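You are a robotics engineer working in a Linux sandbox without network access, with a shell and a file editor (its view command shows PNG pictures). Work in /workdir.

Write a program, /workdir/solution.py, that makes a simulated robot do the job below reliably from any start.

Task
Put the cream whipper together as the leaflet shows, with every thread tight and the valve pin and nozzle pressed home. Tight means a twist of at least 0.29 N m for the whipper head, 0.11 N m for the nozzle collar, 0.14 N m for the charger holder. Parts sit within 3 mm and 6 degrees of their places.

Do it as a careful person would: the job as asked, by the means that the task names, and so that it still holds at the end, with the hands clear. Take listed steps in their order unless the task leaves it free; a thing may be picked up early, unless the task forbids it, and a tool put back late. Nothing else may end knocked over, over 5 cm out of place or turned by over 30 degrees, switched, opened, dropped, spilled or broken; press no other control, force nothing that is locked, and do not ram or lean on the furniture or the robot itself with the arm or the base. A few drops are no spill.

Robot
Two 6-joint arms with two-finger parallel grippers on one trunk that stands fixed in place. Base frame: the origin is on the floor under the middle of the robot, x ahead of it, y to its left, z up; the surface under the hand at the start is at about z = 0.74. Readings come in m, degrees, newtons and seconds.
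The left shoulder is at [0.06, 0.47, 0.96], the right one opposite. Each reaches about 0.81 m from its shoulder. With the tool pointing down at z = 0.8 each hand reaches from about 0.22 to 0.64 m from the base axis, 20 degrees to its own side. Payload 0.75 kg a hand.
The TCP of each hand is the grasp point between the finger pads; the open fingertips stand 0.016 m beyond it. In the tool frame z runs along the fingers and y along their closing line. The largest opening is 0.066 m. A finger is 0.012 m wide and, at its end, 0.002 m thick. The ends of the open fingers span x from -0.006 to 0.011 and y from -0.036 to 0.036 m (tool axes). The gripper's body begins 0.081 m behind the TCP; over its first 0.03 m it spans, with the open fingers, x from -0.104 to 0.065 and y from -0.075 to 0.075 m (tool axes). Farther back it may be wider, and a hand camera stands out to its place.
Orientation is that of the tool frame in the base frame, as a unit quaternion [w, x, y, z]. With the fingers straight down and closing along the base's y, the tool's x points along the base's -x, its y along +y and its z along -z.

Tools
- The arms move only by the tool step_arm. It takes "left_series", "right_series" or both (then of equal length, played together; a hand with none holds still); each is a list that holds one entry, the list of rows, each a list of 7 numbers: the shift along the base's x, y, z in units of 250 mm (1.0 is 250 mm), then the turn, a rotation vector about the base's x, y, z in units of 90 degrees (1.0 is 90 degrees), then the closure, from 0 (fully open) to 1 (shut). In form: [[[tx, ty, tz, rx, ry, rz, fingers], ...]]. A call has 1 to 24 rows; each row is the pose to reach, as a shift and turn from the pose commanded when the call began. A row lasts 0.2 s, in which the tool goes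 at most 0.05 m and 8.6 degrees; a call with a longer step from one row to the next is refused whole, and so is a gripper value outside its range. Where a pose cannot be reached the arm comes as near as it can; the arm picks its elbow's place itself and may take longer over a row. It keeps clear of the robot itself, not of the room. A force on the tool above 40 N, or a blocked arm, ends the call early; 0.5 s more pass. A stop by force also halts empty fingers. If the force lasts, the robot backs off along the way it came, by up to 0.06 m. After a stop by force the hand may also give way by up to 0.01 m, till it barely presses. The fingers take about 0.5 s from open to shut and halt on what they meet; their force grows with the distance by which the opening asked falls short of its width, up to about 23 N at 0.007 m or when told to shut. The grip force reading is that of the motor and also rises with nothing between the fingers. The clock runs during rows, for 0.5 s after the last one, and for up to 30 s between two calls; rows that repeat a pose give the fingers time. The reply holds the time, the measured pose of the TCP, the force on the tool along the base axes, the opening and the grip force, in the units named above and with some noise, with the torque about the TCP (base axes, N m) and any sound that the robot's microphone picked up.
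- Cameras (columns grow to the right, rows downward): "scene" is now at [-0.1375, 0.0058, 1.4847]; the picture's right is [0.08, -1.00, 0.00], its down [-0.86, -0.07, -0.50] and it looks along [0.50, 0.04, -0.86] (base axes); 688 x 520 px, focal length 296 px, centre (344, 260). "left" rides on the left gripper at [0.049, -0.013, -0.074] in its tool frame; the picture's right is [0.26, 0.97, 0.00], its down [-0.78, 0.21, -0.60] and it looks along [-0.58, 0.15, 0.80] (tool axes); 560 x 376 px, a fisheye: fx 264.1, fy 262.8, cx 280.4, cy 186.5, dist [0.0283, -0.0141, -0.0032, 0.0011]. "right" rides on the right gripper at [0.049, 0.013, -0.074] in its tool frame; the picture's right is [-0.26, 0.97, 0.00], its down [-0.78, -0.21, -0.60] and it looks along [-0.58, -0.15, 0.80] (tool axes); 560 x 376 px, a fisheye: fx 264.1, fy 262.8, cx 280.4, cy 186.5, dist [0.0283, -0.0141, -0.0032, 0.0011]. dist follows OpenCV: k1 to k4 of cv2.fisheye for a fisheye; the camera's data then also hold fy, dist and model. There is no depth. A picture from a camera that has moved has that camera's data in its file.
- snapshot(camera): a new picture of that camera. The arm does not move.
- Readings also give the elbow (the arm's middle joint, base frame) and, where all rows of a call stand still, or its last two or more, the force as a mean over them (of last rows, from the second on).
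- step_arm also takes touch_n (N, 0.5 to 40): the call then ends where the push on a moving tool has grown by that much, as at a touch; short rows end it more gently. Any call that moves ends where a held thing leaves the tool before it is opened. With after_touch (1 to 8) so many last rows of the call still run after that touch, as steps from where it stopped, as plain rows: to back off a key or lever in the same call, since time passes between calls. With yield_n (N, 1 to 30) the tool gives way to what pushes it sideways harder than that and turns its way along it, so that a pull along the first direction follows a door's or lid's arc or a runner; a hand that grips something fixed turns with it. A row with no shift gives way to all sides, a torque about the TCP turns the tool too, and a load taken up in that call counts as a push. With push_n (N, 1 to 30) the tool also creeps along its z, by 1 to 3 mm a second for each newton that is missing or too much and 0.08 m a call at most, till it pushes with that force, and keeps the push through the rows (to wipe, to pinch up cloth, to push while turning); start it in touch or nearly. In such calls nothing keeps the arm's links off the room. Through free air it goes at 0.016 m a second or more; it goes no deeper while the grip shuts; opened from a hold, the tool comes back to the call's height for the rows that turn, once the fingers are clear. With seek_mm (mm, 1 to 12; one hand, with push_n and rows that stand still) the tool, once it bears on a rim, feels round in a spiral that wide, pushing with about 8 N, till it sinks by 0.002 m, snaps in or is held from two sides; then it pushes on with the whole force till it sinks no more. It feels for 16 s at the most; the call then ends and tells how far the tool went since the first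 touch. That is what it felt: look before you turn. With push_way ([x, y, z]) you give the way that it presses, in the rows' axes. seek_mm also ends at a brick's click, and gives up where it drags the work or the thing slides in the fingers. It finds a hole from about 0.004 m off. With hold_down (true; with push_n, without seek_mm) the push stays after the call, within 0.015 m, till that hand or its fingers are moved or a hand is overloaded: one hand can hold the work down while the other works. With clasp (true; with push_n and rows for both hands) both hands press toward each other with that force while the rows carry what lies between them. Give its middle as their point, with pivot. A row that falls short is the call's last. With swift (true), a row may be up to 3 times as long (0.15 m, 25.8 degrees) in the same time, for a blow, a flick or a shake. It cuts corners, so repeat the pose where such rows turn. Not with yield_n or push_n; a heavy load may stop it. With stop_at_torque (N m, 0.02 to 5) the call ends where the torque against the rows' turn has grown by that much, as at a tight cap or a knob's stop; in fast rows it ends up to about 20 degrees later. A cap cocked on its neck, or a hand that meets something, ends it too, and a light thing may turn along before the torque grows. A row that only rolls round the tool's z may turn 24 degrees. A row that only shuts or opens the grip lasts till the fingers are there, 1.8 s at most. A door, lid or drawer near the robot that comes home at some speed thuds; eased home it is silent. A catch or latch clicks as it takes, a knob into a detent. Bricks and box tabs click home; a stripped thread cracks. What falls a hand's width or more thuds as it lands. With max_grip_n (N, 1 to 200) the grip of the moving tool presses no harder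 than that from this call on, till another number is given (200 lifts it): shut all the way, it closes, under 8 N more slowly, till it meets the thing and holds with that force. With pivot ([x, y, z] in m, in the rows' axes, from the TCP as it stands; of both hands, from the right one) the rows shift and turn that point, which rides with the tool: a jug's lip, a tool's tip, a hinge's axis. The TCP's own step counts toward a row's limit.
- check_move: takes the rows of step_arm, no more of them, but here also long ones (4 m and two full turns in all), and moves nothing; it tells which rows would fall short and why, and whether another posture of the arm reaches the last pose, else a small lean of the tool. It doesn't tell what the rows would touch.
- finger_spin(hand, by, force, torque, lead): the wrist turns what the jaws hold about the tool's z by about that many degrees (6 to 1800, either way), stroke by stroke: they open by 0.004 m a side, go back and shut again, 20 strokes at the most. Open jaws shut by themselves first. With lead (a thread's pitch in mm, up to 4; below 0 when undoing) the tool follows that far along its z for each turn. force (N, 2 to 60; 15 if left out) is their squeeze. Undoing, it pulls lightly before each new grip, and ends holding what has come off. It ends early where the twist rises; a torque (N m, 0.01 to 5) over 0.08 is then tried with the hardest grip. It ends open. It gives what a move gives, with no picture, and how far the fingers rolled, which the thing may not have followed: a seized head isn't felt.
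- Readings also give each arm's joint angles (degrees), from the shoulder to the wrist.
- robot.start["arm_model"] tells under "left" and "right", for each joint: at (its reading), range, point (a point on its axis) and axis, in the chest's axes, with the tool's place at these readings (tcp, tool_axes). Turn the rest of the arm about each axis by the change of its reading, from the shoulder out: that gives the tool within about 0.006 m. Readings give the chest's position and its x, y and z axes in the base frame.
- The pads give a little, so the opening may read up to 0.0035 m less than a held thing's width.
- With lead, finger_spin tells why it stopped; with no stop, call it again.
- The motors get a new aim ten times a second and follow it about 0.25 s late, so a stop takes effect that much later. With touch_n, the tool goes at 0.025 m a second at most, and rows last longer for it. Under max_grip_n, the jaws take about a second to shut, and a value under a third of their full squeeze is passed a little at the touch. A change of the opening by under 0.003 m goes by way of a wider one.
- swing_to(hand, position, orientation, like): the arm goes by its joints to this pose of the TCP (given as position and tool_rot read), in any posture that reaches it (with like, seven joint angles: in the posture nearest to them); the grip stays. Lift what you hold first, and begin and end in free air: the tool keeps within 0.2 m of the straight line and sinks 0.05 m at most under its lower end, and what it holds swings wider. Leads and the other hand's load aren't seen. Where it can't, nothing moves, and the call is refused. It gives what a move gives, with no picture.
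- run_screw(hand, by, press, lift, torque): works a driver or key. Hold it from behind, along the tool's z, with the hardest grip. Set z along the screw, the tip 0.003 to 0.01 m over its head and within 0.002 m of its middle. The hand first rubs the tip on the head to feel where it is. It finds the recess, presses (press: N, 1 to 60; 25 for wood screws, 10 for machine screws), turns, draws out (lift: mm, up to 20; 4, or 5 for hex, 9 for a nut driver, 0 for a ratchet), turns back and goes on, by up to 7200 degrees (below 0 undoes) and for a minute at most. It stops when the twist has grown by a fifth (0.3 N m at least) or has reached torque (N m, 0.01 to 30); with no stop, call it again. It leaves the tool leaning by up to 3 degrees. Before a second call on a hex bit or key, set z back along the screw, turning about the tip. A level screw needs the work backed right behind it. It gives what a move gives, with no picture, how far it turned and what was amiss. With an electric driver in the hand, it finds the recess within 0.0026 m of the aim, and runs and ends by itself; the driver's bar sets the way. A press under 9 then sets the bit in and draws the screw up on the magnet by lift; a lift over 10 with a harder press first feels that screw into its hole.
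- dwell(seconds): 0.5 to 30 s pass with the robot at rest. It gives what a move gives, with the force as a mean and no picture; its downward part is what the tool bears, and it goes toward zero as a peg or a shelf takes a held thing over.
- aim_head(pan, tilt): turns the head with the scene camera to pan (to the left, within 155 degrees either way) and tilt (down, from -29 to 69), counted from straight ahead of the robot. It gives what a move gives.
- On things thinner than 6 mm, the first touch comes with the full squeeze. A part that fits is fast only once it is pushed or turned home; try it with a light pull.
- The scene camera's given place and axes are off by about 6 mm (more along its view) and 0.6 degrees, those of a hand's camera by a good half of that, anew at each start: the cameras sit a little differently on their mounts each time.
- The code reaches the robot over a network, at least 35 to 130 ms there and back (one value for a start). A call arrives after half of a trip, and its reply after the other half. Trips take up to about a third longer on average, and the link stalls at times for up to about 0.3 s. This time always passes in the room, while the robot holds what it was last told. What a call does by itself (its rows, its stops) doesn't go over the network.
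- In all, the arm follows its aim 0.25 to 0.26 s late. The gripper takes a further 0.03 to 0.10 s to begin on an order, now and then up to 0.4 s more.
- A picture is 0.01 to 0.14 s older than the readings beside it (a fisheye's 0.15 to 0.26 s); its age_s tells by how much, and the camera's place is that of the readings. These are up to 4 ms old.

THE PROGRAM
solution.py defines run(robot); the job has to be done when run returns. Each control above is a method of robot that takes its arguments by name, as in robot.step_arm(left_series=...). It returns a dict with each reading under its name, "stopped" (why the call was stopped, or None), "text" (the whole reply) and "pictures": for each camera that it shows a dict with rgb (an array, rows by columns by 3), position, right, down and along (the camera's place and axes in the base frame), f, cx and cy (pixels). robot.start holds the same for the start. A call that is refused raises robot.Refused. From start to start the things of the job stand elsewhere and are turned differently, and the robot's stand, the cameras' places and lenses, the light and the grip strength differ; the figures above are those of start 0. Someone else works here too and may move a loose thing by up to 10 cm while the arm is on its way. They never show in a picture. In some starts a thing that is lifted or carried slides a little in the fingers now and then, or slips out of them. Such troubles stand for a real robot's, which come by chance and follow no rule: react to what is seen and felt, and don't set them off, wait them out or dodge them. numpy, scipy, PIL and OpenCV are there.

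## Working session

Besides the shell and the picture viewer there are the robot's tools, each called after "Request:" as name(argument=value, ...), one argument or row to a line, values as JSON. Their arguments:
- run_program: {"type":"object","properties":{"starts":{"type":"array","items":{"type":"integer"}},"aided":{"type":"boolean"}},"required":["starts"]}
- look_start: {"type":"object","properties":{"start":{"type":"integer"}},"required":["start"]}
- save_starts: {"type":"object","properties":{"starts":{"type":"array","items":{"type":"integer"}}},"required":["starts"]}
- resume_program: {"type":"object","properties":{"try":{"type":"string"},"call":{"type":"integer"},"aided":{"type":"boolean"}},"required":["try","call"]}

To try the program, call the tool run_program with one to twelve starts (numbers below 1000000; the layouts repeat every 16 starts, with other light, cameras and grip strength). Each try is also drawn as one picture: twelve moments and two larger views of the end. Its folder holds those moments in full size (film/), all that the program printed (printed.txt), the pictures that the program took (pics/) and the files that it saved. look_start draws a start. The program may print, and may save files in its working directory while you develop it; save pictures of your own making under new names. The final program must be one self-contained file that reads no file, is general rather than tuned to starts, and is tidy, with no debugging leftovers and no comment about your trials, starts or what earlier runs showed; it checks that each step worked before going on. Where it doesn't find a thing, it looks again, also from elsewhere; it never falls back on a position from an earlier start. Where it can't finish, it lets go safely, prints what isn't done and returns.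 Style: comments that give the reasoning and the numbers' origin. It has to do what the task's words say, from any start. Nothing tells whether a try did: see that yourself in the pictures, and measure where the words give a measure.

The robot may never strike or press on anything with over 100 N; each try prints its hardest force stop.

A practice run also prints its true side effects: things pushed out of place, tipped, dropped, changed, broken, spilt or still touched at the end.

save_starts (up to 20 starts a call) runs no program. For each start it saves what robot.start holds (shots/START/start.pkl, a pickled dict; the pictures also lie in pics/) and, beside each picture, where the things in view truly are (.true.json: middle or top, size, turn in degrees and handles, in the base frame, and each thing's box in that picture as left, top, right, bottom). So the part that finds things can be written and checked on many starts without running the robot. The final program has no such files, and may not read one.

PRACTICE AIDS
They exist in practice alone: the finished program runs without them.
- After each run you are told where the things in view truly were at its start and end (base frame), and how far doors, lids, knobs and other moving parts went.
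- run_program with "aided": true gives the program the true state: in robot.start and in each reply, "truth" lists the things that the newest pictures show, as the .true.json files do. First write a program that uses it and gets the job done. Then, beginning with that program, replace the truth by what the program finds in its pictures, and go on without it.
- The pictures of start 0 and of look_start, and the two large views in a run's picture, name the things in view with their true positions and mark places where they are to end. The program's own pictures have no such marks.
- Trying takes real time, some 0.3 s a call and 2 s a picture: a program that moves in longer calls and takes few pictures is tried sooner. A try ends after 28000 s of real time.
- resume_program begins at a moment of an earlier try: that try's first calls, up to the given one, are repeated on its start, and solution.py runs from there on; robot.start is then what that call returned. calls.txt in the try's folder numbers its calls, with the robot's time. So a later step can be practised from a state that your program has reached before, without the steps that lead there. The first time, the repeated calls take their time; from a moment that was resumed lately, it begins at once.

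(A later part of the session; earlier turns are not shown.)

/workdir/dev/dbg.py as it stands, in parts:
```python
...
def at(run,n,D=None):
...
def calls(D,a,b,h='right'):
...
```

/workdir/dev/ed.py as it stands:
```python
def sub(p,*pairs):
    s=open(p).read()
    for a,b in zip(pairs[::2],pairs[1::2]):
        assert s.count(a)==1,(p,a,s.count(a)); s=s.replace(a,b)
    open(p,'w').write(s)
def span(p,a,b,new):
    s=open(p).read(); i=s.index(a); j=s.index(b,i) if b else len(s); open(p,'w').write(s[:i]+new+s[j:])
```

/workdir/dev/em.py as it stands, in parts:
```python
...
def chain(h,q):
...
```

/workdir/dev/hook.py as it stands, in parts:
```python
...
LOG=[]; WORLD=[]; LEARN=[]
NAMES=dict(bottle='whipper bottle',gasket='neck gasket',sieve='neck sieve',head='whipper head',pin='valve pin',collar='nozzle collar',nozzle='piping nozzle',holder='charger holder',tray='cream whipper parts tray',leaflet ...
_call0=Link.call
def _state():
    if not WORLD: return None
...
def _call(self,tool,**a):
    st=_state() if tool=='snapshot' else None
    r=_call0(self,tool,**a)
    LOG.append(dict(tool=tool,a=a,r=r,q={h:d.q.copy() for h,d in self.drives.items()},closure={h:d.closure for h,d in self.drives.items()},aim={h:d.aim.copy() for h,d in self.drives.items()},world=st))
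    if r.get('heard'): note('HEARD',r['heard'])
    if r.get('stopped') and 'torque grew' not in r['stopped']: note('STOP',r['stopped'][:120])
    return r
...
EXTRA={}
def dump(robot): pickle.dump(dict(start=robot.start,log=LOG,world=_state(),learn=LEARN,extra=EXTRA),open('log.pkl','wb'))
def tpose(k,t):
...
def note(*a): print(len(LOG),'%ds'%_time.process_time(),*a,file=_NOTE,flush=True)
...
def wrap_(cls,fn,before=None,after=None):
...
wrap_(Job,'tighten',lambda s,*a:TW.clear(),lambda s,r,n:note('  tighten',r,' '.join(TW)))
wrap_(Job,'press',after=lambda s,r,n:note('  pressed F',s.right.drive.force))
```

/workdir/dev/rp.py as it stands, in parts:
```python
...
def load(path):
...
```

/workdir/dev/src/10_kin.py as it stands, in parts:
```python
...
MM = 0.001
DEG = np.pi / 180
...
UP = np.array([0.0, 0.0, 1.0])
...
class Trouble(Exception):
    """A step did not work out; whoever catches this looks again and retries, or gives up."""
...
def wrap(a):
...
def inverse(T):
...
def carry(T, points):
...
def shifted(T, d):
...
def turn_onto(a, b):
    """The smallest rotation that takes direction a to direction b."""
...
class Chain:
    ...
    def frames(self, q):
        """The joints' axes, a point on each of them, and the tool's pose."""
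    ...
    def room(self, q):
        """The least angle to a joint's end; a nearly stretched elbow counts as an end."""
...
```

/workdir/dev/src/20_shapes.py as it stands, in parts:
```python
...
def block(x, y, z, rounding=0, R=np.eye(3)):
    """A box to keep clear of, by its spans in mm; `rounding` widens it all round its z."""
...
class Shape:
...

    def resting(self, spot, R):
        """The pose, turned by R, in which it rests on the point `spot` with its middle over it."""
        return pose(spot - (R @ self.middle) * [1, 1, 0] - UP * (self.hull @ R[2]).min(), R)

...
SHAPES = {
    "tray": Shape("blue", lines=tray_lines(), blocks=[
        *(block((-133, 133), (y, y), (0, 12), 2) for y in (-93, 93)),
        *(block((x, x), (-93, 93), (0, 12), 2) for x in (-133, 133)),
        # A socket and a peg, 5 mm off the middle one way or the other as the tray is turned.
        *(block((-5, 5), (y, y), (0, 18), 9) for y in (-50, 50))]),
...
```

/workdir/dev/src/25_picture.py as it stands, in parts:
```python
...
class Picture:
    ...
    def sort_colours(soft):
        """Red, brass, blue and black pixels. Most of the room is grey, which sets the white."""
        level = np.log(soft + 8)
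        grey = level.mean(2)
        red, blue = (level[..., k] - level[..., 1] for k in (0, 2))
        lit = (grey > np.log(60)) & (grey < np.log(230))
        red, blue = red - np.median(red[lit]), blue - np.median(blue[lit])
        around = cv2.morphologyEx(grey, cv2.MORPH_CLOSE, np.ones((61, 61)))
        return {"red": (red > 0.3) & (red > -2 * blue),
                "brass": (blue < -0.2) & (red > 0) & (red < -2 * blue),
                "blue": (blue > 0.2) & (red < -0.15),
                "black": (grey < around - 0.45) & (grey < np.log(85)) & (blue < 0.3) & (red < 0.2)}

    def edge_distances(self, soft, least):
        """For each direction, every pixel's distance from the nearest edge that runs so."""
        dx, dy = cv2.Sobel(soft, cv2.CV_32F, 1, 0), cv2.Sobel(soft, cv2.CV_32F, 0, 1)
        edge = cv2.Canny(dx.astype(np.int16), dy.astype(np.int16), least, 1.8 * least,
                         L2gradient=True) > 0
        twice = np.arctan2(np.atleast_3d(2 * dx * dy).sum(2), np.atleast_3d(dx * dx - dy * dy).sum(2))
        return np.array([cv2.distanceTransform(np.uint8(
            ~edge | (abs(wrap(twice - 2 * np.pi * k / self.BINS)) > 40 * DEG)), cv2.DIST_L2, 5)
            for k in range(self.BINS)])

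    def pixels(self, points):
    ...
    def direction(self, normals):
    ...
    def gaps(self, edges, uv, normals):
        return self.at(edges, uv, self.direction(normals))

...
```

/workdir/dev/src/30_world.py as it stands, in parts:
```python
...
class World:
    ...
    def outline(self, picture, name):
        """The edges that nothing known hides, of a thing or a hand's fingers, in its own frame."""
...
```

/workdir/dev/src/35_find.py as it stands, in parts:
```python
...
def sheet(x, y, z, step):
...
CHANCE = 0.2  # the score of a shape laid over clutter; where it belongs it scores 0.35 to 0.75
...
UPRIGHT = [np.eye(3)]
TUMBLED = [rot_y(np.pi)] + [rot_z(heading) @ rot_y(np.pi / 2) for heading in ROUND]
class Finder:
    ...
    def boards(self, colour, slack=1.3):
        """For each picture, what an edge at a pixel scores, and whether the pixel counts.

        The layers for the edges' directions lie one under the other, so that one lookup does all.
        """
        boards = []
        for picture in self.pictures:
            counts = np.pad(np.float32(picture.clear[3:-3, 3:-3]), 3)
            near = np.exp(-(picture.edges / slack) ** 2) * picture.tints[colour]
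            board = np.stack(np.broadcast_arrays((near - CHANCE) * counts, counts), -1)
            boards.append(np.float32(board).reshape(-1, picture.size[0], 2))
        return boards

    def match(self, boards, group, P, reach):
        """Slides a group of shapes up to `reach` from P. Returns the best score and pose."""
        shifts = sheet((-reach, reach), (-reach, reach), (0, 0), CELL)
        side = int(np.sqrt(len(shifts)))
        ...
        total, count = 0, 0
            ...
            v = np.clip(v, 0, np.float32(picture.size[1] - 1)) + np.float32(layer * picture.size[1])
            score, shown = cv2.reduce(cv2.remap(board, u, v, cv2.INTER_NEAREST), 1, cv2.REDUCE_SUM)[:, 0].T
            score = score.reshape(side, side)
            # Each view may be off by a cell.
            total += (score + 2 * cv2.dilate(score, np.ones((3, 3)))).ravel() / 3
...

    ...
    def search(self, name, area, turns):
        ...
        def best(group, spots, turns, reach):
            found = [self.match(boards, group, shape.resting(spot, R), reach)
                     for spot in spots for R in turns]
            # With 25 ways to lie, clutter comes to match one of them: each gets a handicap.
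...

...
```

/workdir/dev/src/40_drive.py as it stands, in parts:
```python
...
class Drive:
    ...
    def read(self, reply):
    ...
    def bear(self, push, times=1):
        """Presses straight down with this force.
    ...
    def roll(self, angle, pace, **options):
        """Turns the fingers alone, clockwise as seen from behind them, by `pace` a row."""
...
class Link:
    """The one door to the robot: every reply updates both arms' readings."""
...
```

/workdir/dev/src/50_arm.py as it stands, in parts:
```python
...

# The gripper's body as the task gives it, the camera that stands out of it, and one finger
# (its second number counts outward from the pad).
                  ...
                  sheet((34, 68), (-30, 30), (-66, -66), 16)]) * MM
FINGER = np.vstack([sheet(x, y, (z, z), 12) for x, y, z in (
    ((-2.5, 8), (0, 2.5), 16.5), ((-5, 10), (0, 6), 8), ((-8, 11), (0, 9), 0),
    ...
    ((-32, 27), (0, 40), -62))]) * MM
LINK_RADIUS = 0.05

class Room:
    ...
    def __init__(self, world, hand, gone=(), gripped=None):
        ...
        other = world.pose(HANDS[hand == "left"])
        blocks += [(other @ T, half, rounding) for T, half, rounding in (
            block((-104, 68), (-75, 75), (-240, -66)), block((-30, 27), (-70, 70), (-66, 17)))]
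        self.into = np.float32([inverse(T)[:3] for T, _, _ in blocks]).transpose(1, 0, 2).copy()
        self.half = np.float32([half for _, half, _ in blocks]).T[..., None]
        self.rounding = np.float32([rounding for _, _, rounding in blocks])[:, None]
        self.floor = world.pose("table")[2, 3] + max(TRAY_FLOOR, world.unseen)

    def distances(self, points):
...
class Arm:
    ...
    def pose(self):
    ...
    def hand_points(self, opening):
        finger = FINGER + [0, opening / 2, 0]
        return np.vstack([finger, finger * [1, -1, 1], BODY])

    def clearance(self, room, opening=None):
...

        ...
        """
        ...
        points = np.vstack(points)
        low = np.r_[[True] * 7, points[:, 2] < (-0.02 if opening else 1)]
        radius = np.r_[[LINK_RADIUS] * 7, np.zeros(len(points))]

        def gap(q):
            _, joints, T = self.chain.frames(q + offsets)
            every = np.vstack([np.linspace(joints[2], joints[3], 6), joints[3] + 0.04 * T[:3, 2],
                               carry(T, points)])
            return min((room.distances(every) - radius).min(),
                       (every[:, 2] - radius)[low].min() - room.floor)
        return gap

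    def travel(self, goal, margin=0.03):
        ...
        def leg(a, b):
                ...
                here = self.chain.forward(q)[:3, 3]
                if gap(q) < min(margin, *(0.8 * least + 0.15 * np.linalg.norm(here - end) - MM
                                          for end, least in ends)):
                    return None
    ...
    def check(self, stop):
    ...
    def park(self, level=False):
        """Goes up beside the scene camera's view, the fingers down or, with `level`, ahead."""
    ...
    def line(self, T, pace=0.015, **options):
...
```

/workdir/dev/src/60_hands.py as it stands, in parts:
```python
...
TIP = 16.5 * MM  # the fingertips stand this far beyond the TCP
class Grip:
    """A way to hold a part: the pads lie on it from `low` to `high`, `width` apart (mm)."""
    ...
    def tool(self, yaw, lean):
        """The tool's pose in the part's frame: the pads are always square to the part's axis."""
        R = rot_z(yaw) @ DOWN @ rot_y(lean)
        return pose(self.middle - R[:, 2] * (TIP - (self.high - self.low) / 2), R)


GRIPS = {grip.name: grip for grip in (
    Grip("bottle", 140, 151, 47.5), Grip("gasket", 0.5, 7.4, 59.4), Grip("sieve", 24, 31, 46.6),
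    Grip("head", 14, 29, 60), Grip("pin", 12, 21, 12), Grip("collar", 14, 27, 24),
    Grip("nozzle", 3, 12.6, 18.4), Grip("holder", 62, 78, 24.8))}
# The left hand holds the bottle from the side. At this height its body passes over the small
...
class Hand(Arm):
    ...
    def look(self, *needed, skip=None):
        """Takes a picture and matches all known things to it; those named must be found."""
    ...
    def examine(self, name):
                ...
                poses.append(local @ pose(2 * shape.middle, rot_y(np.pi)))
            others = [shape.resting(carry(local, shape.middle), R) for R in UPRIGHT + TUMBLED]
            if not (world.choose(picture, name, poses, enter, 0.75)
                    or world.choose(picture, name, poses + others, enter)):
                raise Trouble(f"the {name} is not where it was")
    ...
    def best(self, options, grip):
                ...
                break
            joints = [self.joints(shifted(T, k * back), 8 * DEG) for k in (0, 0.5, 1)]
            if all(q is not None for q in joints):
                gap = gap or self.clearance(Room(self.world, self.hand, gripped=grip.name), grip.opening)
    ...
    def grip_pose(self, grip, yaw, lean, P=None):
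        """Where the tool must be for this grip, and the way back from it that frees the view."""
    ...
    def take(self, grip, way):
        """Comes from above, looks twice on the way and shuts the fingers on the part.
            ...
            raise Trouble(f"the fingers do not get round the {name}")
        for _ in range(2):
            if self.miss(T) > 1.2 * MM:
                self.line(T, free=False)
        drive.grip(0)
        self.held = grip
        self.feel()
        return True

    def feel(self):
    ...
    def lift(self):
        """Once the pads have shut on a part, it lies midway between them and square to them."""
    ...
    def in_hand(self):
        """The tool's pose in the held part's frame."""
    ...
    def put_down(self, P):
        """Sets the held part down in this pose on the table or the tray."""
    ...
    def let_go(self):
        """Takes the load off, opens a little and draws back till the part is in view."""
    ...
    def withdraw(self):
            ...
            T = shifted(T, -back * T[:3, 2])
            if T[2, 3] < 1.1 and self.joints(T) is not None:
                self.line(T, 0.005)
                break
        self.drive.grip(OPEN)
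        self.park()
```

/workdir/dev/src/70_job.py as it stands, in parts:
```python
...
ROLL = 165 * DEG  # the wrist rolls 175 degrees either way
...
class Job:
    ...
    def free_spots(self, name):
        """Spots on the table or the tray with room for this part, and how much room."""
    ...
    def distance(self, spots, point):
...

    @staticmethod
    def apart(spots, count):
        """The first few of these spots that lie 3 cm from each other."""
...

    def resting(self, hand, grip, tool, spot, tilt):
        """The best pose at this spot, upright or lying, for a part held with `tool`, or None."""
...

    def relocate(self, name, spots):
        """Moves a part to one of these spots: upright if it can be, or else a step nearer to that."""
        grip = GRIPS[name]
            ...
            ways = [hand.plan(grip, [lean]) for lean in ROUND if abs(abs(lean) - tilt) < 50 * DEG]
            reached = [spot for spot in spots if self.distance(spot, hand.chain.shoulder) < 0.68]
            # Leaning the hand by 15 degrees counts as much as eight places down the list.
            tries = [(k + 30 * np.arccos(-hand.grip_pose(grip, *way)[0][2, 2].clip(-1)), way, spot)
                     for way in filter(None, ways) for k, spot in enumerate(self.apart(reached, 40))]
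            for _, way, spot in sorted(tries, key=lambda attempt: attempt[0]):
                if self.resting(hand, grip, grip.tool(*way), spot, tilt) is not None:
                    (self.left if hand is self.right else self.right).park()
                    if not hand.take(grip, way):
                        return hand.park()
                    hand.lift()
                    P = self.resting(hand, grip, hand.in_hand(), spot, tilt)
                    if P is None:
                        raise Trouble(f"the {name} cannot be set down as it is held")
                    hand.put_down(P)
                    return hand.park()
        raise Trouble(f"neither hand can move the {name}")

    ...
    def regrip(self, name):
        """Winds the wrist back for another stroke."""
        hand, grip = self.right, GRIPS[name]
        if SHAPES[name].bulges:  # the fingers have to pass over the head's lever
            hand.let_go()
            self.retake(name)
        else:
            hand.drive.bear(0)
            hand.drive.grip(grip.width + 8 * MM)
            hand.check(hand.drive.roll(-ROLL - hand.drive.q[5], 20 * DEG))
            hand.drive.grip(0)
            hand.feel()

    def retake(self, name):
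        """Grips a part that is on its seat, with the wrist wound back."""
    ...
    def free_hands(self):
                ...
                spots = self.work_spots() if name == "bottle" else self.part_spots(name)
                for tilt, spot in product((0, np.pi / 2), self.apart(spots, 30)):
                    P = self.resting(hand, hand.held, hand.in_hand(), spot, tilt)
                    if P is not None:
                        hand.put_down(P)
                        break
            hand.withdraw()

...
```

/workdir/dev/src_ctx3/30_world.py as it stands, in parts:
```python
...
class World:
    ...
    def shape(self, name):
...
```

```bash
cd /workdir/runs; cut -c1-200 025_start35/notes.txt | awk '($1>=88 && $1<=97)||($1>=310&&$1<=323)||($1>=590&&$1<=598)||($1>=632&&$1<=637)'; cd ../dev; cat > t.py <<'EOF'
exec(open('dbg.py').read())
D=load('/workdir/runs/025_start35'); calls(D,704,720)
for k in (713,714,715,716,717): print(k+1,D['log'][k]['r']['right_grasp_force'],[ (t['centre'],t['tilt'],t['yaw']) for t in D['log'][k]['r'].get('truth',[]) if 'holder' in t['name']])
EOF
python3 t.py
```

```text
88 87s   lowered left 0.2 F [-1.7 -2.5  5.4]
93 88s   look r rig 0.98 hea 0.74 tra 0.94 pin 0.82
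93 88s   choose True [0.97 0.55] sieve est[382 -40 761] t0 true[379 -40 760] t0 y-157
94 89s relocated sieve est[382 -40 761] t0 true[379 -40 760] t0 y-157
94 89s take right sieve [90.  0.]
96 89s   look r rig 0.99 noz 0.98 tra 0.91 col 0.89 pin 0.81
96 89s   choose False [0.15 0.1 ] sieve est[382 -40 761] t0 true[437 -34 760] t0 y-160
96 92s   choose False [0.21 0.19 0.19] sieve est[382 -40 761] t0 true[437 -34 760] t0 y-160
96 92s TROUBLE the sieve is not where it was @ mount fetch take examine
310 152s   taken w 10.7 miss [2.3 0.4 0.6]
312 152s   look l *pin 0.93
312 152s   lifted [10.3  0.3 27.5] axis [-0.51 -0.01 -0.86]
314 154s   choose False [0.5  0.46 0.41] pin est[417 -50 780] t0 true[414 -48 780] t0 y-60
314 154s TROUBLE the pin is not where it was @ mount fetch relocate put_down look
317 154s   lowered left -0.2 F [-2.2  2.1  5.4]
322 154s   look l lef 1.00 tra 0.96
322 154s   choose False [0.39 0.18] pin est[418 -51 755] t0 true[416 -48 755] t0 y-59
322 157s   choose False [0.45 0.43 0.31] pin est[418 -51 755] t0 true[416 -48 755] t0 y-59
322 157s TROUBLE the pin is not where it was @ mount fetch relocate put_down examine
590 201s   lowered left 0.5 F [5.  3.9 2.5]
595 202s   look r rig 1.00 gas 1.00 bot 0.74 tra 0.93
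595 202s   choose True [0.89 0.79] holder est[372 -37 787] t0 true[370 -37 787] t0 y-171
596 202s relocated holder est[372 -37 787] t0 true[370 -37 787] t0 y-171
596 202s take right holder [15.  0.]
598 203s   look r rig 0.99 tra 0.96
598 203s   choose True [0.9 0.8] holder est[372 -38 781] t179 true[370 -37 787] t0 y-171
598 203s relocate holder
598 216s TROUBLE neither hand can move the holder @ mount fetch relocate
632 225s    tray est[411  28 746] t0 true[409  29 749] t0 y-90
632 225s    leaflet est[ 683 -220  867] t0 true[ 665 -228  873] t0 y-89
632 225s    bottle est[ 309 -199  816] t0 true[ 307 -196  816] t0 y27
632 225s    gasket est[ 308 -199  874] t0 true[ 307 -196  874] t0 y63
632 225s    sieve est[ 309 -199  884] t0 true[ 309 -193  884] t0 y169
632 225s    head est[ 309 -199  900] t0 y67 true[ 304 -195  900] t0 y69
632 225s    pin est[ 303 -212  922] t0 true[ 304 -206  923] t0 y-59
632 225s    collar est[ 304 -212  930] t0 true[ 302 -209  930] t0 y167
632 225s    nozzle est[ 304 -212  954] t0 true[ 302 -209  954] t0 y-155
632 225s    holder est[372 -38 787] t179 true[370 -37 787] t0 y-171
632 225s ===== holder
632 225s relocate holder
632 226s take right holder [ 105. -135.]
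634 227s   look r rig 1.00 gas 0.71 bot 0.86 tra 1.00
634 227s   choose True [1.   0.86] holder est[372 -39 787] t0 true[370 -37 787] t0 y-171
635 227s relocated holder est[372 -39 787] t0 true[370 -37 787] t0 y-171
635 227s take right holder [0. 0.]
637 228s   look r rig 0.98 tra 0.98
637 228s   choose True [0.81 0.8 ] holder est[372 -39 787] t0 true[370 -37 787] t0 y-171
704 step_ 11 [ 310.1 -182.3  988.2] [ 47.97   6.21  96.15   2.04  78.73 144.92] a-q [ -0.05   0.03  -0.05   0.18  -0.06 -39.65] F [0.9, -0.4, 5.1] w 0.0238 
705 step_ 5 [ 310.1 -182.4  988.3] [ 47.95   6.24  96.1    2.07  78.83 145.22] a-q [-0.02 -0.   -0.    0.15 -0.16  0.23] F [-0.5, -1.1, 0.4] w 0.0238 
706 step_ 3 [ 309.9 -182.5  987.3] [ 47.96   6.27  96.26   2.07  78.69 145.22] a-q [-0.09 -0.38 -0.39  0.1  -0.02  0.23] F [0.9, 3.0, 1.9] w 0.033 
707 step_ 16 [ 308.3 -183.6  986.8] [  47.95    6.24   96.41    2.21   79.03 -164.5 ] a-q [ -0.08  -0.35  -0.54  -0.04  -0.36 309.95] F [-2.3, -2.4, -1.1] w 0.033 
708 step_ 3 [ 308.1 -182.8  986.7] [  47.98    6.3    96.36    2.36   78.97 -164.8 ] a-q [-0.11 -0.41 -0.49 -0.19 -0.31  0.03] F [-0.6, -1.0, 0.4] w 0.0237 
709 step_ 5 [ 308.  -182.8  986.7] [  47.98    6.3    96.34    2.4    79.01 -164.81] a-q [-0.1  -0.42 -0.48 -0.23 -0.35  0.04] F [-2.7, -2.1, 1.8] w 0.0237 
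710 step_ 5 [ 307.9 -182.8  986.6] [  48.01    6.34   96.31    2.35   79.08 -164.78] a-q [-0.15 -0.08 -0.16 -0.21 -0.35  0.01] F [-1.5, -1.0, 7.0] w 0.0235 
711 step_ 23 [ 306.4 -179.1  985.9] [ 48.42   6.37  96.42   2.61  78.42 -75.28] a-q [ -0.52   0.17   0.05  -0.45   0.54 -89.49] F [2.9, 5.8, 6.5] w 0.0234 
712 step_ 23 [ 308.5 -181.1  985.4] [48.21  6.37 96.5   2.16 78.34 14.84] a-q [ -0.31   0.17  -0.03   0.01   0.61 -89.61] F [4.8, 5.1, 9.4] w 0.0231 
713 step_ 23 [ 309.4 -184.   984.2] [ 47.88   6.43  96.66   2.04  78.59 105.  ] a-q [  0.02   0.11  -0.19   0.13   0.37 -89.76] F [1.6, 2.2, 6.0] w 0.0231 
714 step_ 11 [ 308.2 -184.3  983.9] [ 48.03   6.58  96.53   1.95  79.07 145.  ] a-q [ -0.13  -0.04  -0.07   0.21  -0.11 -39.77] F [-0.6, -1.7, 3.8] w 0.023 
715 step_ 5 [ 307.9 -184.8  983.9] [ 48.02   6.62  96.48   1.93  79.31 145.  ] a-q [-0.12 -0.08 -0.02  0.24 -0.35  0.23] F [-1.3, -1.2, 0.1] w 0.023 
716 step_ 3 [ 307.2 -184.5  983.9] [ 48.04   6.64  96.47   2.11  79.4  145.09] a-q [-0.18 -0.36 -0.1   0.01 -0.32  0.15] F [1.2, 0.8, 1.2] w 0.033 
717 step_ 16 [ 300.  -182.6  982.5] [  48.7     6.53   96.93    2.78   79.71 -163.59] a-q [ -0.84  -0.26  -0.56  -0.66  -0.63 308.83] F [-6.3, -4.2, 1.8] w 0.033 
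718 step_ 3 [ 303.  -185.5  982.6] [  48.26    6.56   96.86    2.4    79.87 -164.83] a-q [-0.4  -0.29 -0.49 -0.28 -0.79 -0.02] F [-4.4, -3.8, -0.5] w 0.0 
719 step_ 3 [ 304.1 -185.4  982.4] [  48.11    6.58   96.86    2.46   79.64 -165.07] a-q [-0.26 -0.31 -0.49 -0.34 -0.56  0.22] F [-2.7, -0.2, 2.0] w 0.0101 
720 step_ 17 [ 305.2 -182.4 1056.7] [  48.21    5.86   83.52    2.59   94.15 -164.98] a-q [ -0.35   0.41  12.85  -0.47 -15.06   0.12] F [-4.5, -4.2, -4.0] w 0.0101 
714 32.7 [([0.311, -0.181, 0.955], 0, -167.0)]
715 33.2 [([0.31, -0.182, 0.955], 0, -167.0)]
716 0.1 [([0.311, -0.182, 0.955], 0, -167.0)]
717 0.1 [([0.321, -0.179, 0.956], 2, -142.0)]
718 26.1 [([0.325, -0.172, 0.956], 3, -137.0)]
```

```bash
cd /workdir/dev; cat > t.py <<'EOF'
exec(open('dbg.py').read())
D=load('/workdir/runs/025_start38'); calls(D,57,66); calls(D,166,177); calls(D,217,223,'left')
for n in (59,168):
    D,J,W,p=at('025_start38',n,D); print((W.x[W.slot['right joints']]/DEG).round(1), W.pose('right')[:3,3], W.pose('right')[:3,2], W.pose('table')[2,3])
for k in (64,173,219,220,221): print(k+1,[ (t['name'][5:],t['centre'],t['tilt'],t['yaw']) for t in D['log'][k]['r'].get('truth',[]) if 'neck' in t['name']],D['log'][k]['r']['left_grasp_force'],D['log'][k]['r']['right_grasp_force'])
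EOF
python3 t.py
```

```text
57 step_ 3 [313.4   7.4 790.8] [ 61.52  49.9   63.12   1.46  68.01 -12.83] a-q [ 0.16 -0.62 -0.17  0.07 -0.12 -0.14] F [-1.2, -1.6, 1.6] w 0.066 
58 step_ 3 [313.3   1.5 778.6] [ 61.23  49.57  66.32   1.5   64.63 -12.9 ] a-q [ 0.45 -0.3  -3.36  0.03  3.27 -0.07] F [6.3, 10.2, -3.4] w 0.066 
59 snap right
60 step_ 3 [315.3   4.7 773.4] [ 61.26  50.08  66.4    1.37  62.93 -12.79] a-q [-0.09 -2.65 -0.4   0.24  1.69 -0.21] F [-0.9, -0.8, 2.0] w 0.066 
61 step_ 3 [312.8   2.  769.5] [ 61.34  50.54  66.33   1.39  63.65 -12.82] a-q [ 0.17 -0.69 -0.89 -0.07 -0.23 -0.08] F [-4.9, -7.9, 1.4] w 0.066 
62 step_ 3 [312.3   3.3 770.7] [ 61.43  50.53  66.08   1.47  63.8  -12.8 ] a-q [ 0.13 -0.45 -0.8   0.06  0.11 -0.13] F [2.7, 4.8, -1.9] w 0.066 
63 step_ 5 [312.1   4.1 761.7] [ 61.47  51.49  66.09   1.54  62.69 -12.76] a-q [ 0.12 -2.3  -0.92  0.02  1.3  -0.18] F [-2.2, -3.5, 1.2] w 0.066 
64 step_ 3 [313.4   3.7 761.2] [ 61.37  51.5   66.16   1.42  62.47 -12.88] a-q [ 0.06 -0.26 -1.03  0.05  0.16 -0.08] F [-3.2, -4.3, 0.9] w 0.066 
65 step_ 3 [313.7   3.3 760.9] [ 61.34  51.54  66.15   1.34  62.52 -12.87] a-q [-0.07 -0.3  -1.03  0.02  0.36 -0.1 ] F [1.7, 4.0, 0.9] w 0.0 
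66 step_ 3 [313.9   3.3 760.4] [ 61.34  51.57  66.2    1.32  62.37 -12.87] a-q [-0.06 -0.33 -1.08  0.05  0.5  -0.1 ] F [2.2, 3.3, 1.0] w 0.0099 
166 step_ 3 [307.9   6.1 808.7] [ 61.91  47.12  64.84   1.63  68.61 -11.78] a-q [ 0.14 -0.51 -0.23 -0.03 -0.15 -0.04] F [-1.3, -2.6, 1.8] w 0.0609 
167 step_ 3 [308.5   6.1 804.4] [ 61.89  47.48  65.03   1.53  67.94 -11.78] a-q [ 0.16 -0.87 -0.43  0.07  0.52 -0.04] F [0.8, 1.8, 2.3] w 0.0609 
168 snap right
169 step_ 3 [308.4   5.6 795.2] [ 61.95  48.2   65.53   1.34  66.72 -11.36] a-q [ 0.18 -1.05 -0.54 -0.02  0.92 -0.09] F [1.0, 2.0, 3.3] w 0.0609 
170 step_ 3 [307.1   6.9 793.7] [ 62.25  48.32  65.6    0.98  66.34 -10.94] a-q [-0.08 -0.44 -0.23  0.22  0.16 -0.33] F [-0.7, 0.3, 1.8] w 0.0609 
171 step_ 4 [306.9   6.7 785.3] [ 62.24  49.2   65.63   1.08  65.61 -10.98] a-q [ 0.05 -1.27 -0.87  0.01  0.78 -0.38] F [1.5, 1.6, 2.8] w 0.0609 
172 step_ 3 [306.6   5.5 782.6] [ 62.19  49.49  65.63   1.12  65.7  -11.06] a-q [-0.22 -0.51 -0.1   0.28 -0.49 -0.4 ] F [-4.2, -7.4, 1.1] w 0.0609 
173 step_ 3 [307.9   7.3 787.4] [ 62.11  48.84  65.91   1.26  65.2  -10.91] a-q [-0.14  0.14 -0.69  0.14  0.01 -0.55] F [6.4, 11.5, -3.7] w 0.0609 
174 step_ 3 [308.    7.3 787.9] [ 62.1   48.77  65.93   1.26  65.21 -10.92] a-q [-0.13 -1.74 -0.72  0.14  0.01 -0.54] F [1.1, 3.9, -0.4] w 0.0453 
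175 step_ 4 [307.7   5.8 813.7] [ 62.08  46.02  65.93   1.15  67.82 -10.87] a-q [-0.12  1.02 -0.72  0.25 -2.6  -0.59] F [1.4, 3.2, -3.8] w 0.0453 
176 snap right
177 step_ 13 [330.5 -40.3 926.7] [57.31 33.45 66.36  1.24 81.05 -9.22] a-q [  4.79  10.52  -1.67   0.03 -12.83  -1.7 ] F [-5.6, -8.2, -0.1] w 0.0001 stopped in row 6 (right hand): the held thing left the tool; the commanded pose is now the measured one
217 step_ 3 [297.4  87.7 813.7] [ 45.06  26.21 112.97  58.22  36.95  58.12] a-q [-1.01 -0.61 -0.88 -0.95  1.98  1.91] F [1.7, -1.1, 2.9] w 0.0608 
218 step_ 3 [297.1  87.9 812.6] [ 45.06  26.36 112.96  58.25  36.99  58.14] a-q [ 0.18 -0.38  0.07  0.17 -0.27 -0.19] F [1.0, 0.2, 3.1] w 0.0608 
219 step_ 13 [287.2  60.5 770. ] [ 48.95  34.26 109.46  64.9   32.68  53.41] a-q [-3.71 -8.21  3.59 -6.46  4.04  4.53] F [-3.4, 3.9, 2.8] w 0.0608 
220 step_ 3 [287.9  59.9 770.7] [ 48.94  34.23 109.34  64.84  32.68  53.25] a-q [ 0.17 -0.43 -0.55  0.03 -0.04  0.43] F [1.0, -0.9, -3.2] w 0.0608 
221 step_ 3 [287.7  59.2 771.6] [ 48.95  34.19 109.22  64.79  32.89  53.26] a-q [-0.   -1.94 -0.43 -0.09  0.08  0.59] F [0.8, -0.9, -0.4] w 0.0452 
222 step_ 4 [288.4  58.9 795.4] [ 48.97  30.67 109.37  60.29  34.26  58.81] a-q [-0.02  1.59 -0.58  4.4  -1.29 -4.96] F [-1.1, 1.4, 0.2] w 0.0 stopped in row 4 (left hand): the held thing left the tool; the commanded pose is now the measured one
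223 step_ - [288.4  58.8 795.5] [ 48.94  30.69 109.33  60.33  34.35  58.78] a-q [ 0.02 -1.06 -0.29  0.02 -0.06  0.03] F [-0.6, 0.5, -0.8] w 0.0 
[ 0.7  0.9 -0.6 -1.5 -0.7 -0.1] [0.32 0.   0.77] [-0. -0. -1.] 0.7384736860004815
[ 0.6  0.5  0.  -1.3 -1.  -0.1] [0.31 0.01 0.8 ] [-0.  0. -1.] 0.738908147823366
65 [('gasket', [0.306, 0.075, 0.744], 0, 105.0), ('sieve', [0.628, 0.253, 0.756], 0, -177.0)] 0.1 23.7
174 [('gasket', [0.336, -0.121, 0.874], 0, 100.0), ('sieve', [0.307, 0.007, 0.756], 0, 107.0)] 0.0 31.0
220 [('gasket', [0.336, -0.121, 0.874], 0, 100.0), ('sieve', [0.282, 0.042, 0.762], 81, 165.0)] 0.0 0.1
221 [('gasket', [0.336, -0.121, 0.874], 0, 100.0), ('sieve', [0.282, 0.041, 0.762], 82, 164.0)] 31.1 0.0
222 [('gasket', [0.336, -0.121, 0.874], 0, 100.0), ('sieve', [0.278, 0.018, 0.756], 0, -166.0)] 23.1 0.0
```

```bash
cd /workdir/dev; cat > t.py <<'EOF'
exec(open('dbg.py').read())
D=load('/workdir/runs/025_start35'); ims=[]
for n,name in ((314,'pin'),(322,'pin'),(598,'holder')):
    D,J,W,p=at('025_start35',n,D)
    pts,_=W.outline(p,name); uv=p.pixels(carry(W.pose(name),pts)); c=uv.mean(0).astype(int); r=60
    def crop(a): return cv2.resize(np.pad(a,((r,r),(r,r),(0,0)))[c[1]:c[1]+2*r,c[0]:c[0]+2*r],None,fx=3,fy=3,interpolation=cv2.INTER_CUBIC)
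    a=crop(p.rgb).copy(); b=crop(np.uint8(p.rgb*np.where(p.tints[SHAPES[name].colour],1,.4)[...,None])).copy()
    for u in (uv-c+r+.5)*3: cv2.circle(b,tuple(u.astype(int)),1,(0,255,0),-1)
    ims.append(np.vstack([a,b,cv2.resize(p.rgb,(360,240))]))
cv2.imwrite('/tmp/a.png',np.hstack(ims)[...,::-1])
EOF
python3 t.py
```

```text
(no output)
```

View /tmp/a.png

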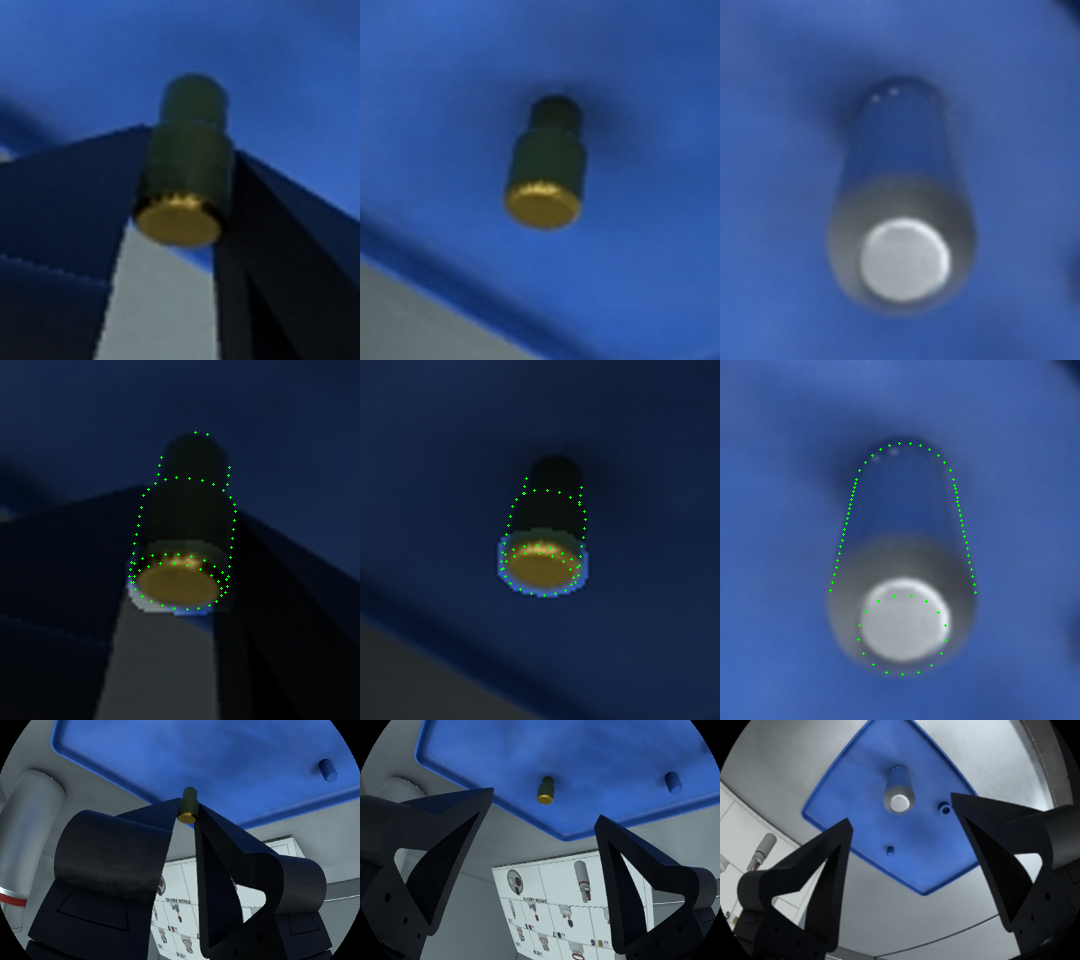

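```bash
cd /workdir/dev; cp -r src src_ctx6a; cat rp.py | head -30; cat > t.py <<'EOF'
exec(open('ed.py').read())
sub('src/25_picture.py',
'''        """Red, brass, blue and black pixels. Most of the room is grey, which sets the white."""
''','''        """Red, brass, blue and black pixels. Most of the room is grey, which sets the white.

        Brass that mirrors the blue tray looks green.
        """
''',
'''"brass": (blue < -0.2) & (red > 0) & (red < -2 * blue),''',
'''"brass": np.where(red > 0, (blue < -0.2) & (red < -2 * blue), (blue < 0) & (red < -0.2)),''',
'''        """For each direction, every pixel's distance from the nearest edge that runs so."""''',
'''        """For each direction, the distance to the nearest edge that runs so, in quarter pixels."""''',
'''        return np.array([cv2.distanceTransform(np.uint8(
            ~edge | (abs(wrap(twice - 2 * np.pi * k / self.BINS)) > 40 * DEG)), cv2.DIST_L2, 5)
            for k in range(self.BINS)])
''','''        layers = (np.uint8(~edge | (np.cos(twice - 2 * np.pi * k / self.BINS) < np.cos(40 * DEG)))
                  for k in range(self.BINS))
        return np.array([np.uint8(4 * cv2.distanceTransform(layer, cv2.DIST_L2, 5).clip(0, 63) + 0.5)
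                         for layer in layers])
''',
'return self.at(edges, uv, self.direction(normals))','return self.at(edges, uv, self.direction(normals)) / 4')
sub('src/35_find.py',
'''        boards = []
        for picture in self.pictures:
            counts = np.pad(np.float32(picture.clear[3:-3, 3:-3]), 3)
            near = np.exp(-(picture.edges / slack) ** 2) * picture.tints[colour]
            board = np.stack(np.broadcast_arrays((near - CHANCE) * counts, counts), -1)
            boards.append(np.float32(board).reshape(-1, picture.size[0], 2))
''','''        boards, worth = [], np.uint8(255 * np.exp(-(np.arange(256) / 4 / slack) ** 2))
        for picture in self.pictures:
            counts = np.pad(picture.clear[3:-3, 3:-3], 3)
            near = cv2.LUT(picture.edges, worth) * (counts * picture.tints[colour])
            board = np.stack(np.broadcast_arrays(near, counts), -1)
            boards.append(board.reshape(-1, picture.size[0], 2))
''',
'''            score, shown = cv2.reduce(cv2.remap(board, u, v, cv2.INTER_NEAREST), 1, cv2.REDUCE_SUM)[:, 0].T
            score = score.reshape(side, side)
''','''            score, shown = cv2.reduce(cv2.remap(board, u, v, cv2.INTER_NEAREST), 1, cv2.REDUCE_SUM,
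                                      dtype=cv2.CV_32F)[:, 0].T
            score = (score / 255 - CHANCE * shown).reshape(side, side)
''',
'for spot in spots for R in turns]','for spot in spots for R in turns if shape.stays(R)]')
sub('src/20_shapes.py',
'''    def resting(self, spot, R):''','''    def stays(self, R):
        """Whether it can stay turned by R: a slim part does not stand on a narrow top."""
        top = np.hypot(*self.hull[self.hull[:, 2] > self.height - MM, :2].T).max()
        return R[2, 2] > -0.5 or top > 0.2 * self.height

    def resting(self, spot, R):''')
span('src/50_arm.py',"# The gripper's body as the task gives it","FINGER = ",'''# Within the box that the task gives, the gripper's body is a cross: the fingers' rail, a bracket
# and the camera, with the wrist behind them. These spans (mm), and the top front edge (x, z) of
# the deck that both arms stand on, are as check_move tells them.
BODY = [((-27, 27), (-75, 75), (-112, -66)), ((-104, -27), (-24, 24), (-135, -86)),
        ((27, 65), (-32, 32), (-105, -64)), ((-45, 30), (-38, 38), (-170, -112))]
DECK = np.array([0.193, 0.837])
SKIN = np.vstack([sheet(x, y, (z, z), step) for x, y, ends in BODY
                  for z, step in zip(ends, (30, 16))]) * MM
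# One finger; its second number counts outward from the pad.
''')
sub('src/50_arm.py',
'LINK_RADIUS = 0.05','LINKS = np.array([50, 45, 40, 35, 35, 26]) * MM  # the forearm\'s radius from elbow to wrist',
'''        blocks += [(other @ T, half, rounding) for T, half, rounding in (
            block((-104, 68), (-75, 75), (-240, -66)), block((-30, 27), (-70, 70), (-66, 17)))]
''','''        blocks += [(other @ T, half, rounding) for T, half, rounding in (
            block(*spans) for spans in BODY + [((-30, 27), (-70, 70), (-66, 17)),
                                               ((-45, 45), (-45, 45), (-240, -170))])]
        blocks += [(pose(drive.chain.shoulder), np.array([0, 0, 0.05]), 0.08)
                   for drive in world.link.drives.values()]
''',
'finger * [1, -1, 1], BODY])','finger * [1, -1, 1], SKIN])',
'''        low = np.r_[[True] * 7, points[:, 2] < (-0.02 if opening else 1)]
        radius = np.r_[[LINK_RADIUS] * 7, np.zeros(len(points))]

        def gap(q):
            _, joints, T = self.chain.frames(q + offsets)
            every = np.vstack([np.linspace(joints[2], joints[3], 6), joints[3] + 0.04 * T[:3, 2],
                               carry(T, points)])
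            return min((room.distances(every) - radius).min(),
                       (every[:, 2] - radius)[low].min() - room.floor)
''','''        low = np.r_[LINKS > 0, points[:, 2] < (-0.02 if opening else 1)]
        radius = np.r_[LINKS, np.zeros(len(points))]

        def placed(q):
            _, joints, T = self.chain.frames(q)
            return np.vstack([np.linspace(joints[2], joints[3], len(LINKS)), carry(T, points)])

        def gap(q):
            # The robot guards its deck by its own readings, so both they and the truth must clear it.
            true = placed(q + offsets)
            deck = np.linalg.norm(np.maximum(np.array([true, placed(q)])[..., ::2] - DECK, 0), axis=2)
            return min((np.minimum(room.distances(true), deck) - radius).min(),
                       (true[:, 2] - radius)[low].min() - room.floor)
''',
'''min(margin, *(0.8 * least + 0.15 * np.linalg.norm(here - end) - MM
                                          for end, least in ends))''','''min(margin, *(least - abs(least) / 5 - MM + 0.15 * np.linalg.norm(here - end)
                                          for end, least in ends))''')
sub('src/60_hands.py',
'''        return pose(self.middle - R[:, 2] * (TIP - (self.high - self.low) / 2), R)
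''','''        # Fingers that come from the side reach 7 mm past the axis, or it would squeeze out.
        past = (self.high - self.low) / 2 * abs(np.cos(lean)) + 7 * MM * abs(np.sin(lean))
        return pose(self.middle - R[:, 2] * (TIP - past), R)
''',
'Grip("holder", 62, 78, 24.8)','Grip("holder", 65, 78, 24.8)',
'''            others = [shape.resting(carry(local, shape.middle), R) for R in UPRIGHT + TUMBLED]
''','''            others = [shape.resting(carry(local, shape.middle), R) for R in UPRIGHT + TUMBLED]
            poses, others = ([P for P in group if shape.stays(P)] for group in (poses, others))
''',
'''            joints = [self.joints(shifted(T, k * back), 8 * DEG) for k in (0, 0.5, 1)]
''','''            joints = [self.joints(shifted(T, shift), 8 * DEG)
                      for shift in (0, back / 2, back, -0.04 * T[:3, 2])]
''',
'''        for _ in range(2):
            if self.miss(T) > 1.2 * MM:
                self.line(T, free=False)
        drive.grip(0)
        self.held = grip
        self.feel()
        return True
''','''        self.shut(grip, T)
        return True

    def shut(self, grip, T):
        """Grips at T. The fingers centre themselves along their closing line, and deep is safe."""
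        for _ in range(4):
            miss = carry(inverse(self.pose()), T[:3, 3]) / MM
            if np.linalg.norm((miss + [0, 0, 0.6]) / [1.2, 2, 1.8]) < 1:
                break
            self.line(T, free=False)
        self.drive.grip(0)
        self.held = grip
        self.feel()

    def rewind(self, roll):
        """Opens round an upright part, rolls the wrist to this reading and grips anew."""
        grip, drive = self.held, self.drive

        def around():
            P, R = self.world.pose(grip.name), self.pose()[:3, :3]
            return pose(carry(P, grip.tool(0, 0)[:3, 3]), turn_onto(R[:, 2], -P[:3, 2]) @ R)

        drive.bear(0)
        drive.grip(grip.width + 10 * MM)
        self.line(shifted(around(), 5 * MM * UP))
        self.check(drive.roll(roll - drive.q[5], 20 * DEG))
        self.look(grip.name)
        self.line(around())
        self.shut(grip, around())
''',
'''            if T[2, 3] < 1.1 and self.joints(T) is not None:
                self.line(T, 0.005)
                break
''','''            if T[2, 3] < 1.1 and self.joints(T) is not None:
                with suppress(Trouble):  # the way to the parking place may be free all the same
                    self.line(T, 0.005)
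                break
''')
sub('src/70_job.py',
'''        hand, grip = self.right, GRIPS[name]
        if SHAPES[name].bulges:  # the fingers have to pass over the head's lever
            hand.let_go()
            self.retake(name)
        else:
            hand.drive.bear(0)
            hand.drive.grip(grip.width + 8 * MM)
            hand.check(hand.drive.roll(-ROLL - hand.drive.q[5], 20 * DEG))
            hand.drive.grip(0)
            hand.feel()
''','''        if SHAPES[name].bulges:  # the fingers have to pass over the head's lever
            self.right.let_go()
            self.retake(name)
        else:
            self.right.rewind(-ROLL)
''',
'''    def relocate(self, name, spots):
''','''    def set_down(self, hand, spots, tilts):
        for tilt, spot in product(tilts, spots):
            P = self.resting(hand, hand.held, hand.in_hand(), spot, tilt)
            if P is not None:
                return hand.put_down(P)
        raise Trouble(f"the {hand.held.name} cannot be set down as it is held")

    def reached(self, hand, spots, count):
        """The first few of these spots that are near the arm and lie 3 cm from each other."""
        spots = np.reshape(spots, (-1, 3))
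        spots, kept = spots[self.distance(spots, hand.chain.shoulder) < 0.68], []
        while len(spots) and len(kept) < count:
            kept.append(spots[0])
            spots = spots[self.distance(spots, spots[0]) > 0.029]
        return kept

    def relocate(self, name, spots):
''',
'''            reached = [spot for spot in spots if self.distance(spot, hand.chain.shoulder) < 0.68]
''','''            reached, into = self.reached(hand, spots, 40), inverse(self.world.pose(name))
''','for k, spot in enumerate(self.apart(reached, 40))]','for k, spot in enumerate(reached)]',
'''                if self.resting(hand, grip, grip.tool(*way), spot, tilt) is not None:
''','''                if self.resting(hand, grip, into @ hand.grip_pose(grip, *way)[0], spot, tilt) is not None:
''',
'''                    if not hand.take(grip, way):
                        return hand.park()
                    hand.lift()
                    P = self.resting(hand, grip, hand.in_hand(), spot, tilt)
                    if P is None:
                        raise Trouble(f"the {name} cannot be set down as it is held")
                    hand.put_down(P)
                    return hand.park()
''','''                    if hand.take(grip, way):
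                        hand.lift()
                        self.set_down(hand, [spot] + reached, [tilt])
                    return hand.park()
''',
'''                for tilt, spot in product((0, np.pi / 2), self.apart(spots, 30)):
                    P = self.resting(hand, hand.held, hand.in_hand(), spot, tilt)
                    if P is not None:
                        hand.put_down(P)
                        break
''','''                others = sorted(self.free_spots(name)[0], key=partial(self.distance, hand.pose()[:3, 3]))
                self.set_down(hand, self.reached(hand, spots, 20) + self.reached(hand, others, 40), (0, np.pi / 2))
''')
span('src/70_job.py','    @staticmethod\n    def apart','    def resting','')
sub('hook.py',
'''    LOG.append(dict(tool=tool,a=a,r=r,''','''    if tool=='snapshot': pickle.dump((len(LOG),r['pictures'],st),_PICS); st=None
    LOG.append(dict(tool=tool,a=a,r={k:v for k,v in r.items() if k!='pictures'},''',
"_call0=Link.call\n","_call0=Link.call; _PICS=open('pics.bin','wb')\n",
"def dump(robot): pickle","def dump(robot): _PICS.flush(); pickle",
"wrap_(Job,'press',","wrap_(Hand,'rewind',after=lambda s,r,a:note('  rewound w %.1f h %.1f'%(s.drive.width*1000,(inverse(s.world.pose(s.world.parent[s.held.name]))@s.world.pose(s.held.name))[2,3]*1000),(carry(inverse(s.pose()),carry(s.world.pose(s.held.name),s.held.middle))*1000).round(1)))\nwrap_(Job,'press',")
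EOF
python3 t.py
```

```text
# offline replay helpers
import pickle,glob,types,time,sys
for f in sorted(glob.glob('/workdir/dev/src/[1-4]*.py')): exec(compile(open(f).read(),f,'exec'))
np.set_printoptions(precision=2,suppress=True,linewidth=200)
NAMES=dict(bottle='whipper bottle',gasket='neck gasket',sieve='neck sieve',head='whipper head',pin='valve pin',collar='nozzle collar',nozzle='piping nozzle',holder='charger holder',tray='cream whipper parts tray',leaflet='cream whipper leaflet')
def load(path):
    D=pickle.load(open(path+'/log.pkl','rb'))
    if isinstance(D,list):
        st=pickle.load(open('/workdir/shots/%d/start.pkl'%(int(path.split('start')[-1])%16),'rb'))
        D=dict(start=st,log=[dict(tool='snapshot' if e['name']=='snap' else e['name'],a=dict(camera=e.get('cam')),r=e['r'],tag=e.get('tag')) for e in D])
    T={}
    for r in [D['start']]+[e['r'] for e in D['log']]:
        for t in r.get('truth',[]) or []: T.setdefault(t['name'],t)
    D['truth']={k:T[n] for k,n in NAMES.items() if n in T}
    return D
def tpose(k,t):
    R=rot_z(t['yaw']*DEG); c=np.array([*t['centre'][:2],t['foot_top_z'][0]-TABLE_Z])
    if k=='head': c=c-R@[0,.003,0]
    if k=='leaflet': c[2]=0
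    return pose(c,R)
def replay(D):
    L=Link(types.SimpleNamespace(start=D['start'])); W=World(L)
    def gen():
        for e in D['log']:
            if 'left_position' in e['r']:
                for d in L.drives.values(): d.read(e['r']); d.closure=0 if d.width>.064 else 1
            if e['tool']=='snapshot':
                c=e['a']['camera']; p=Picture(c,e['r']['pictures'][c]); p.rgb=e['r']['pictures'][c]['rgb']; p.e=e; yield p
    return W,gen()
def draw(W,p,names=None,sc=1.5,box=None):
```

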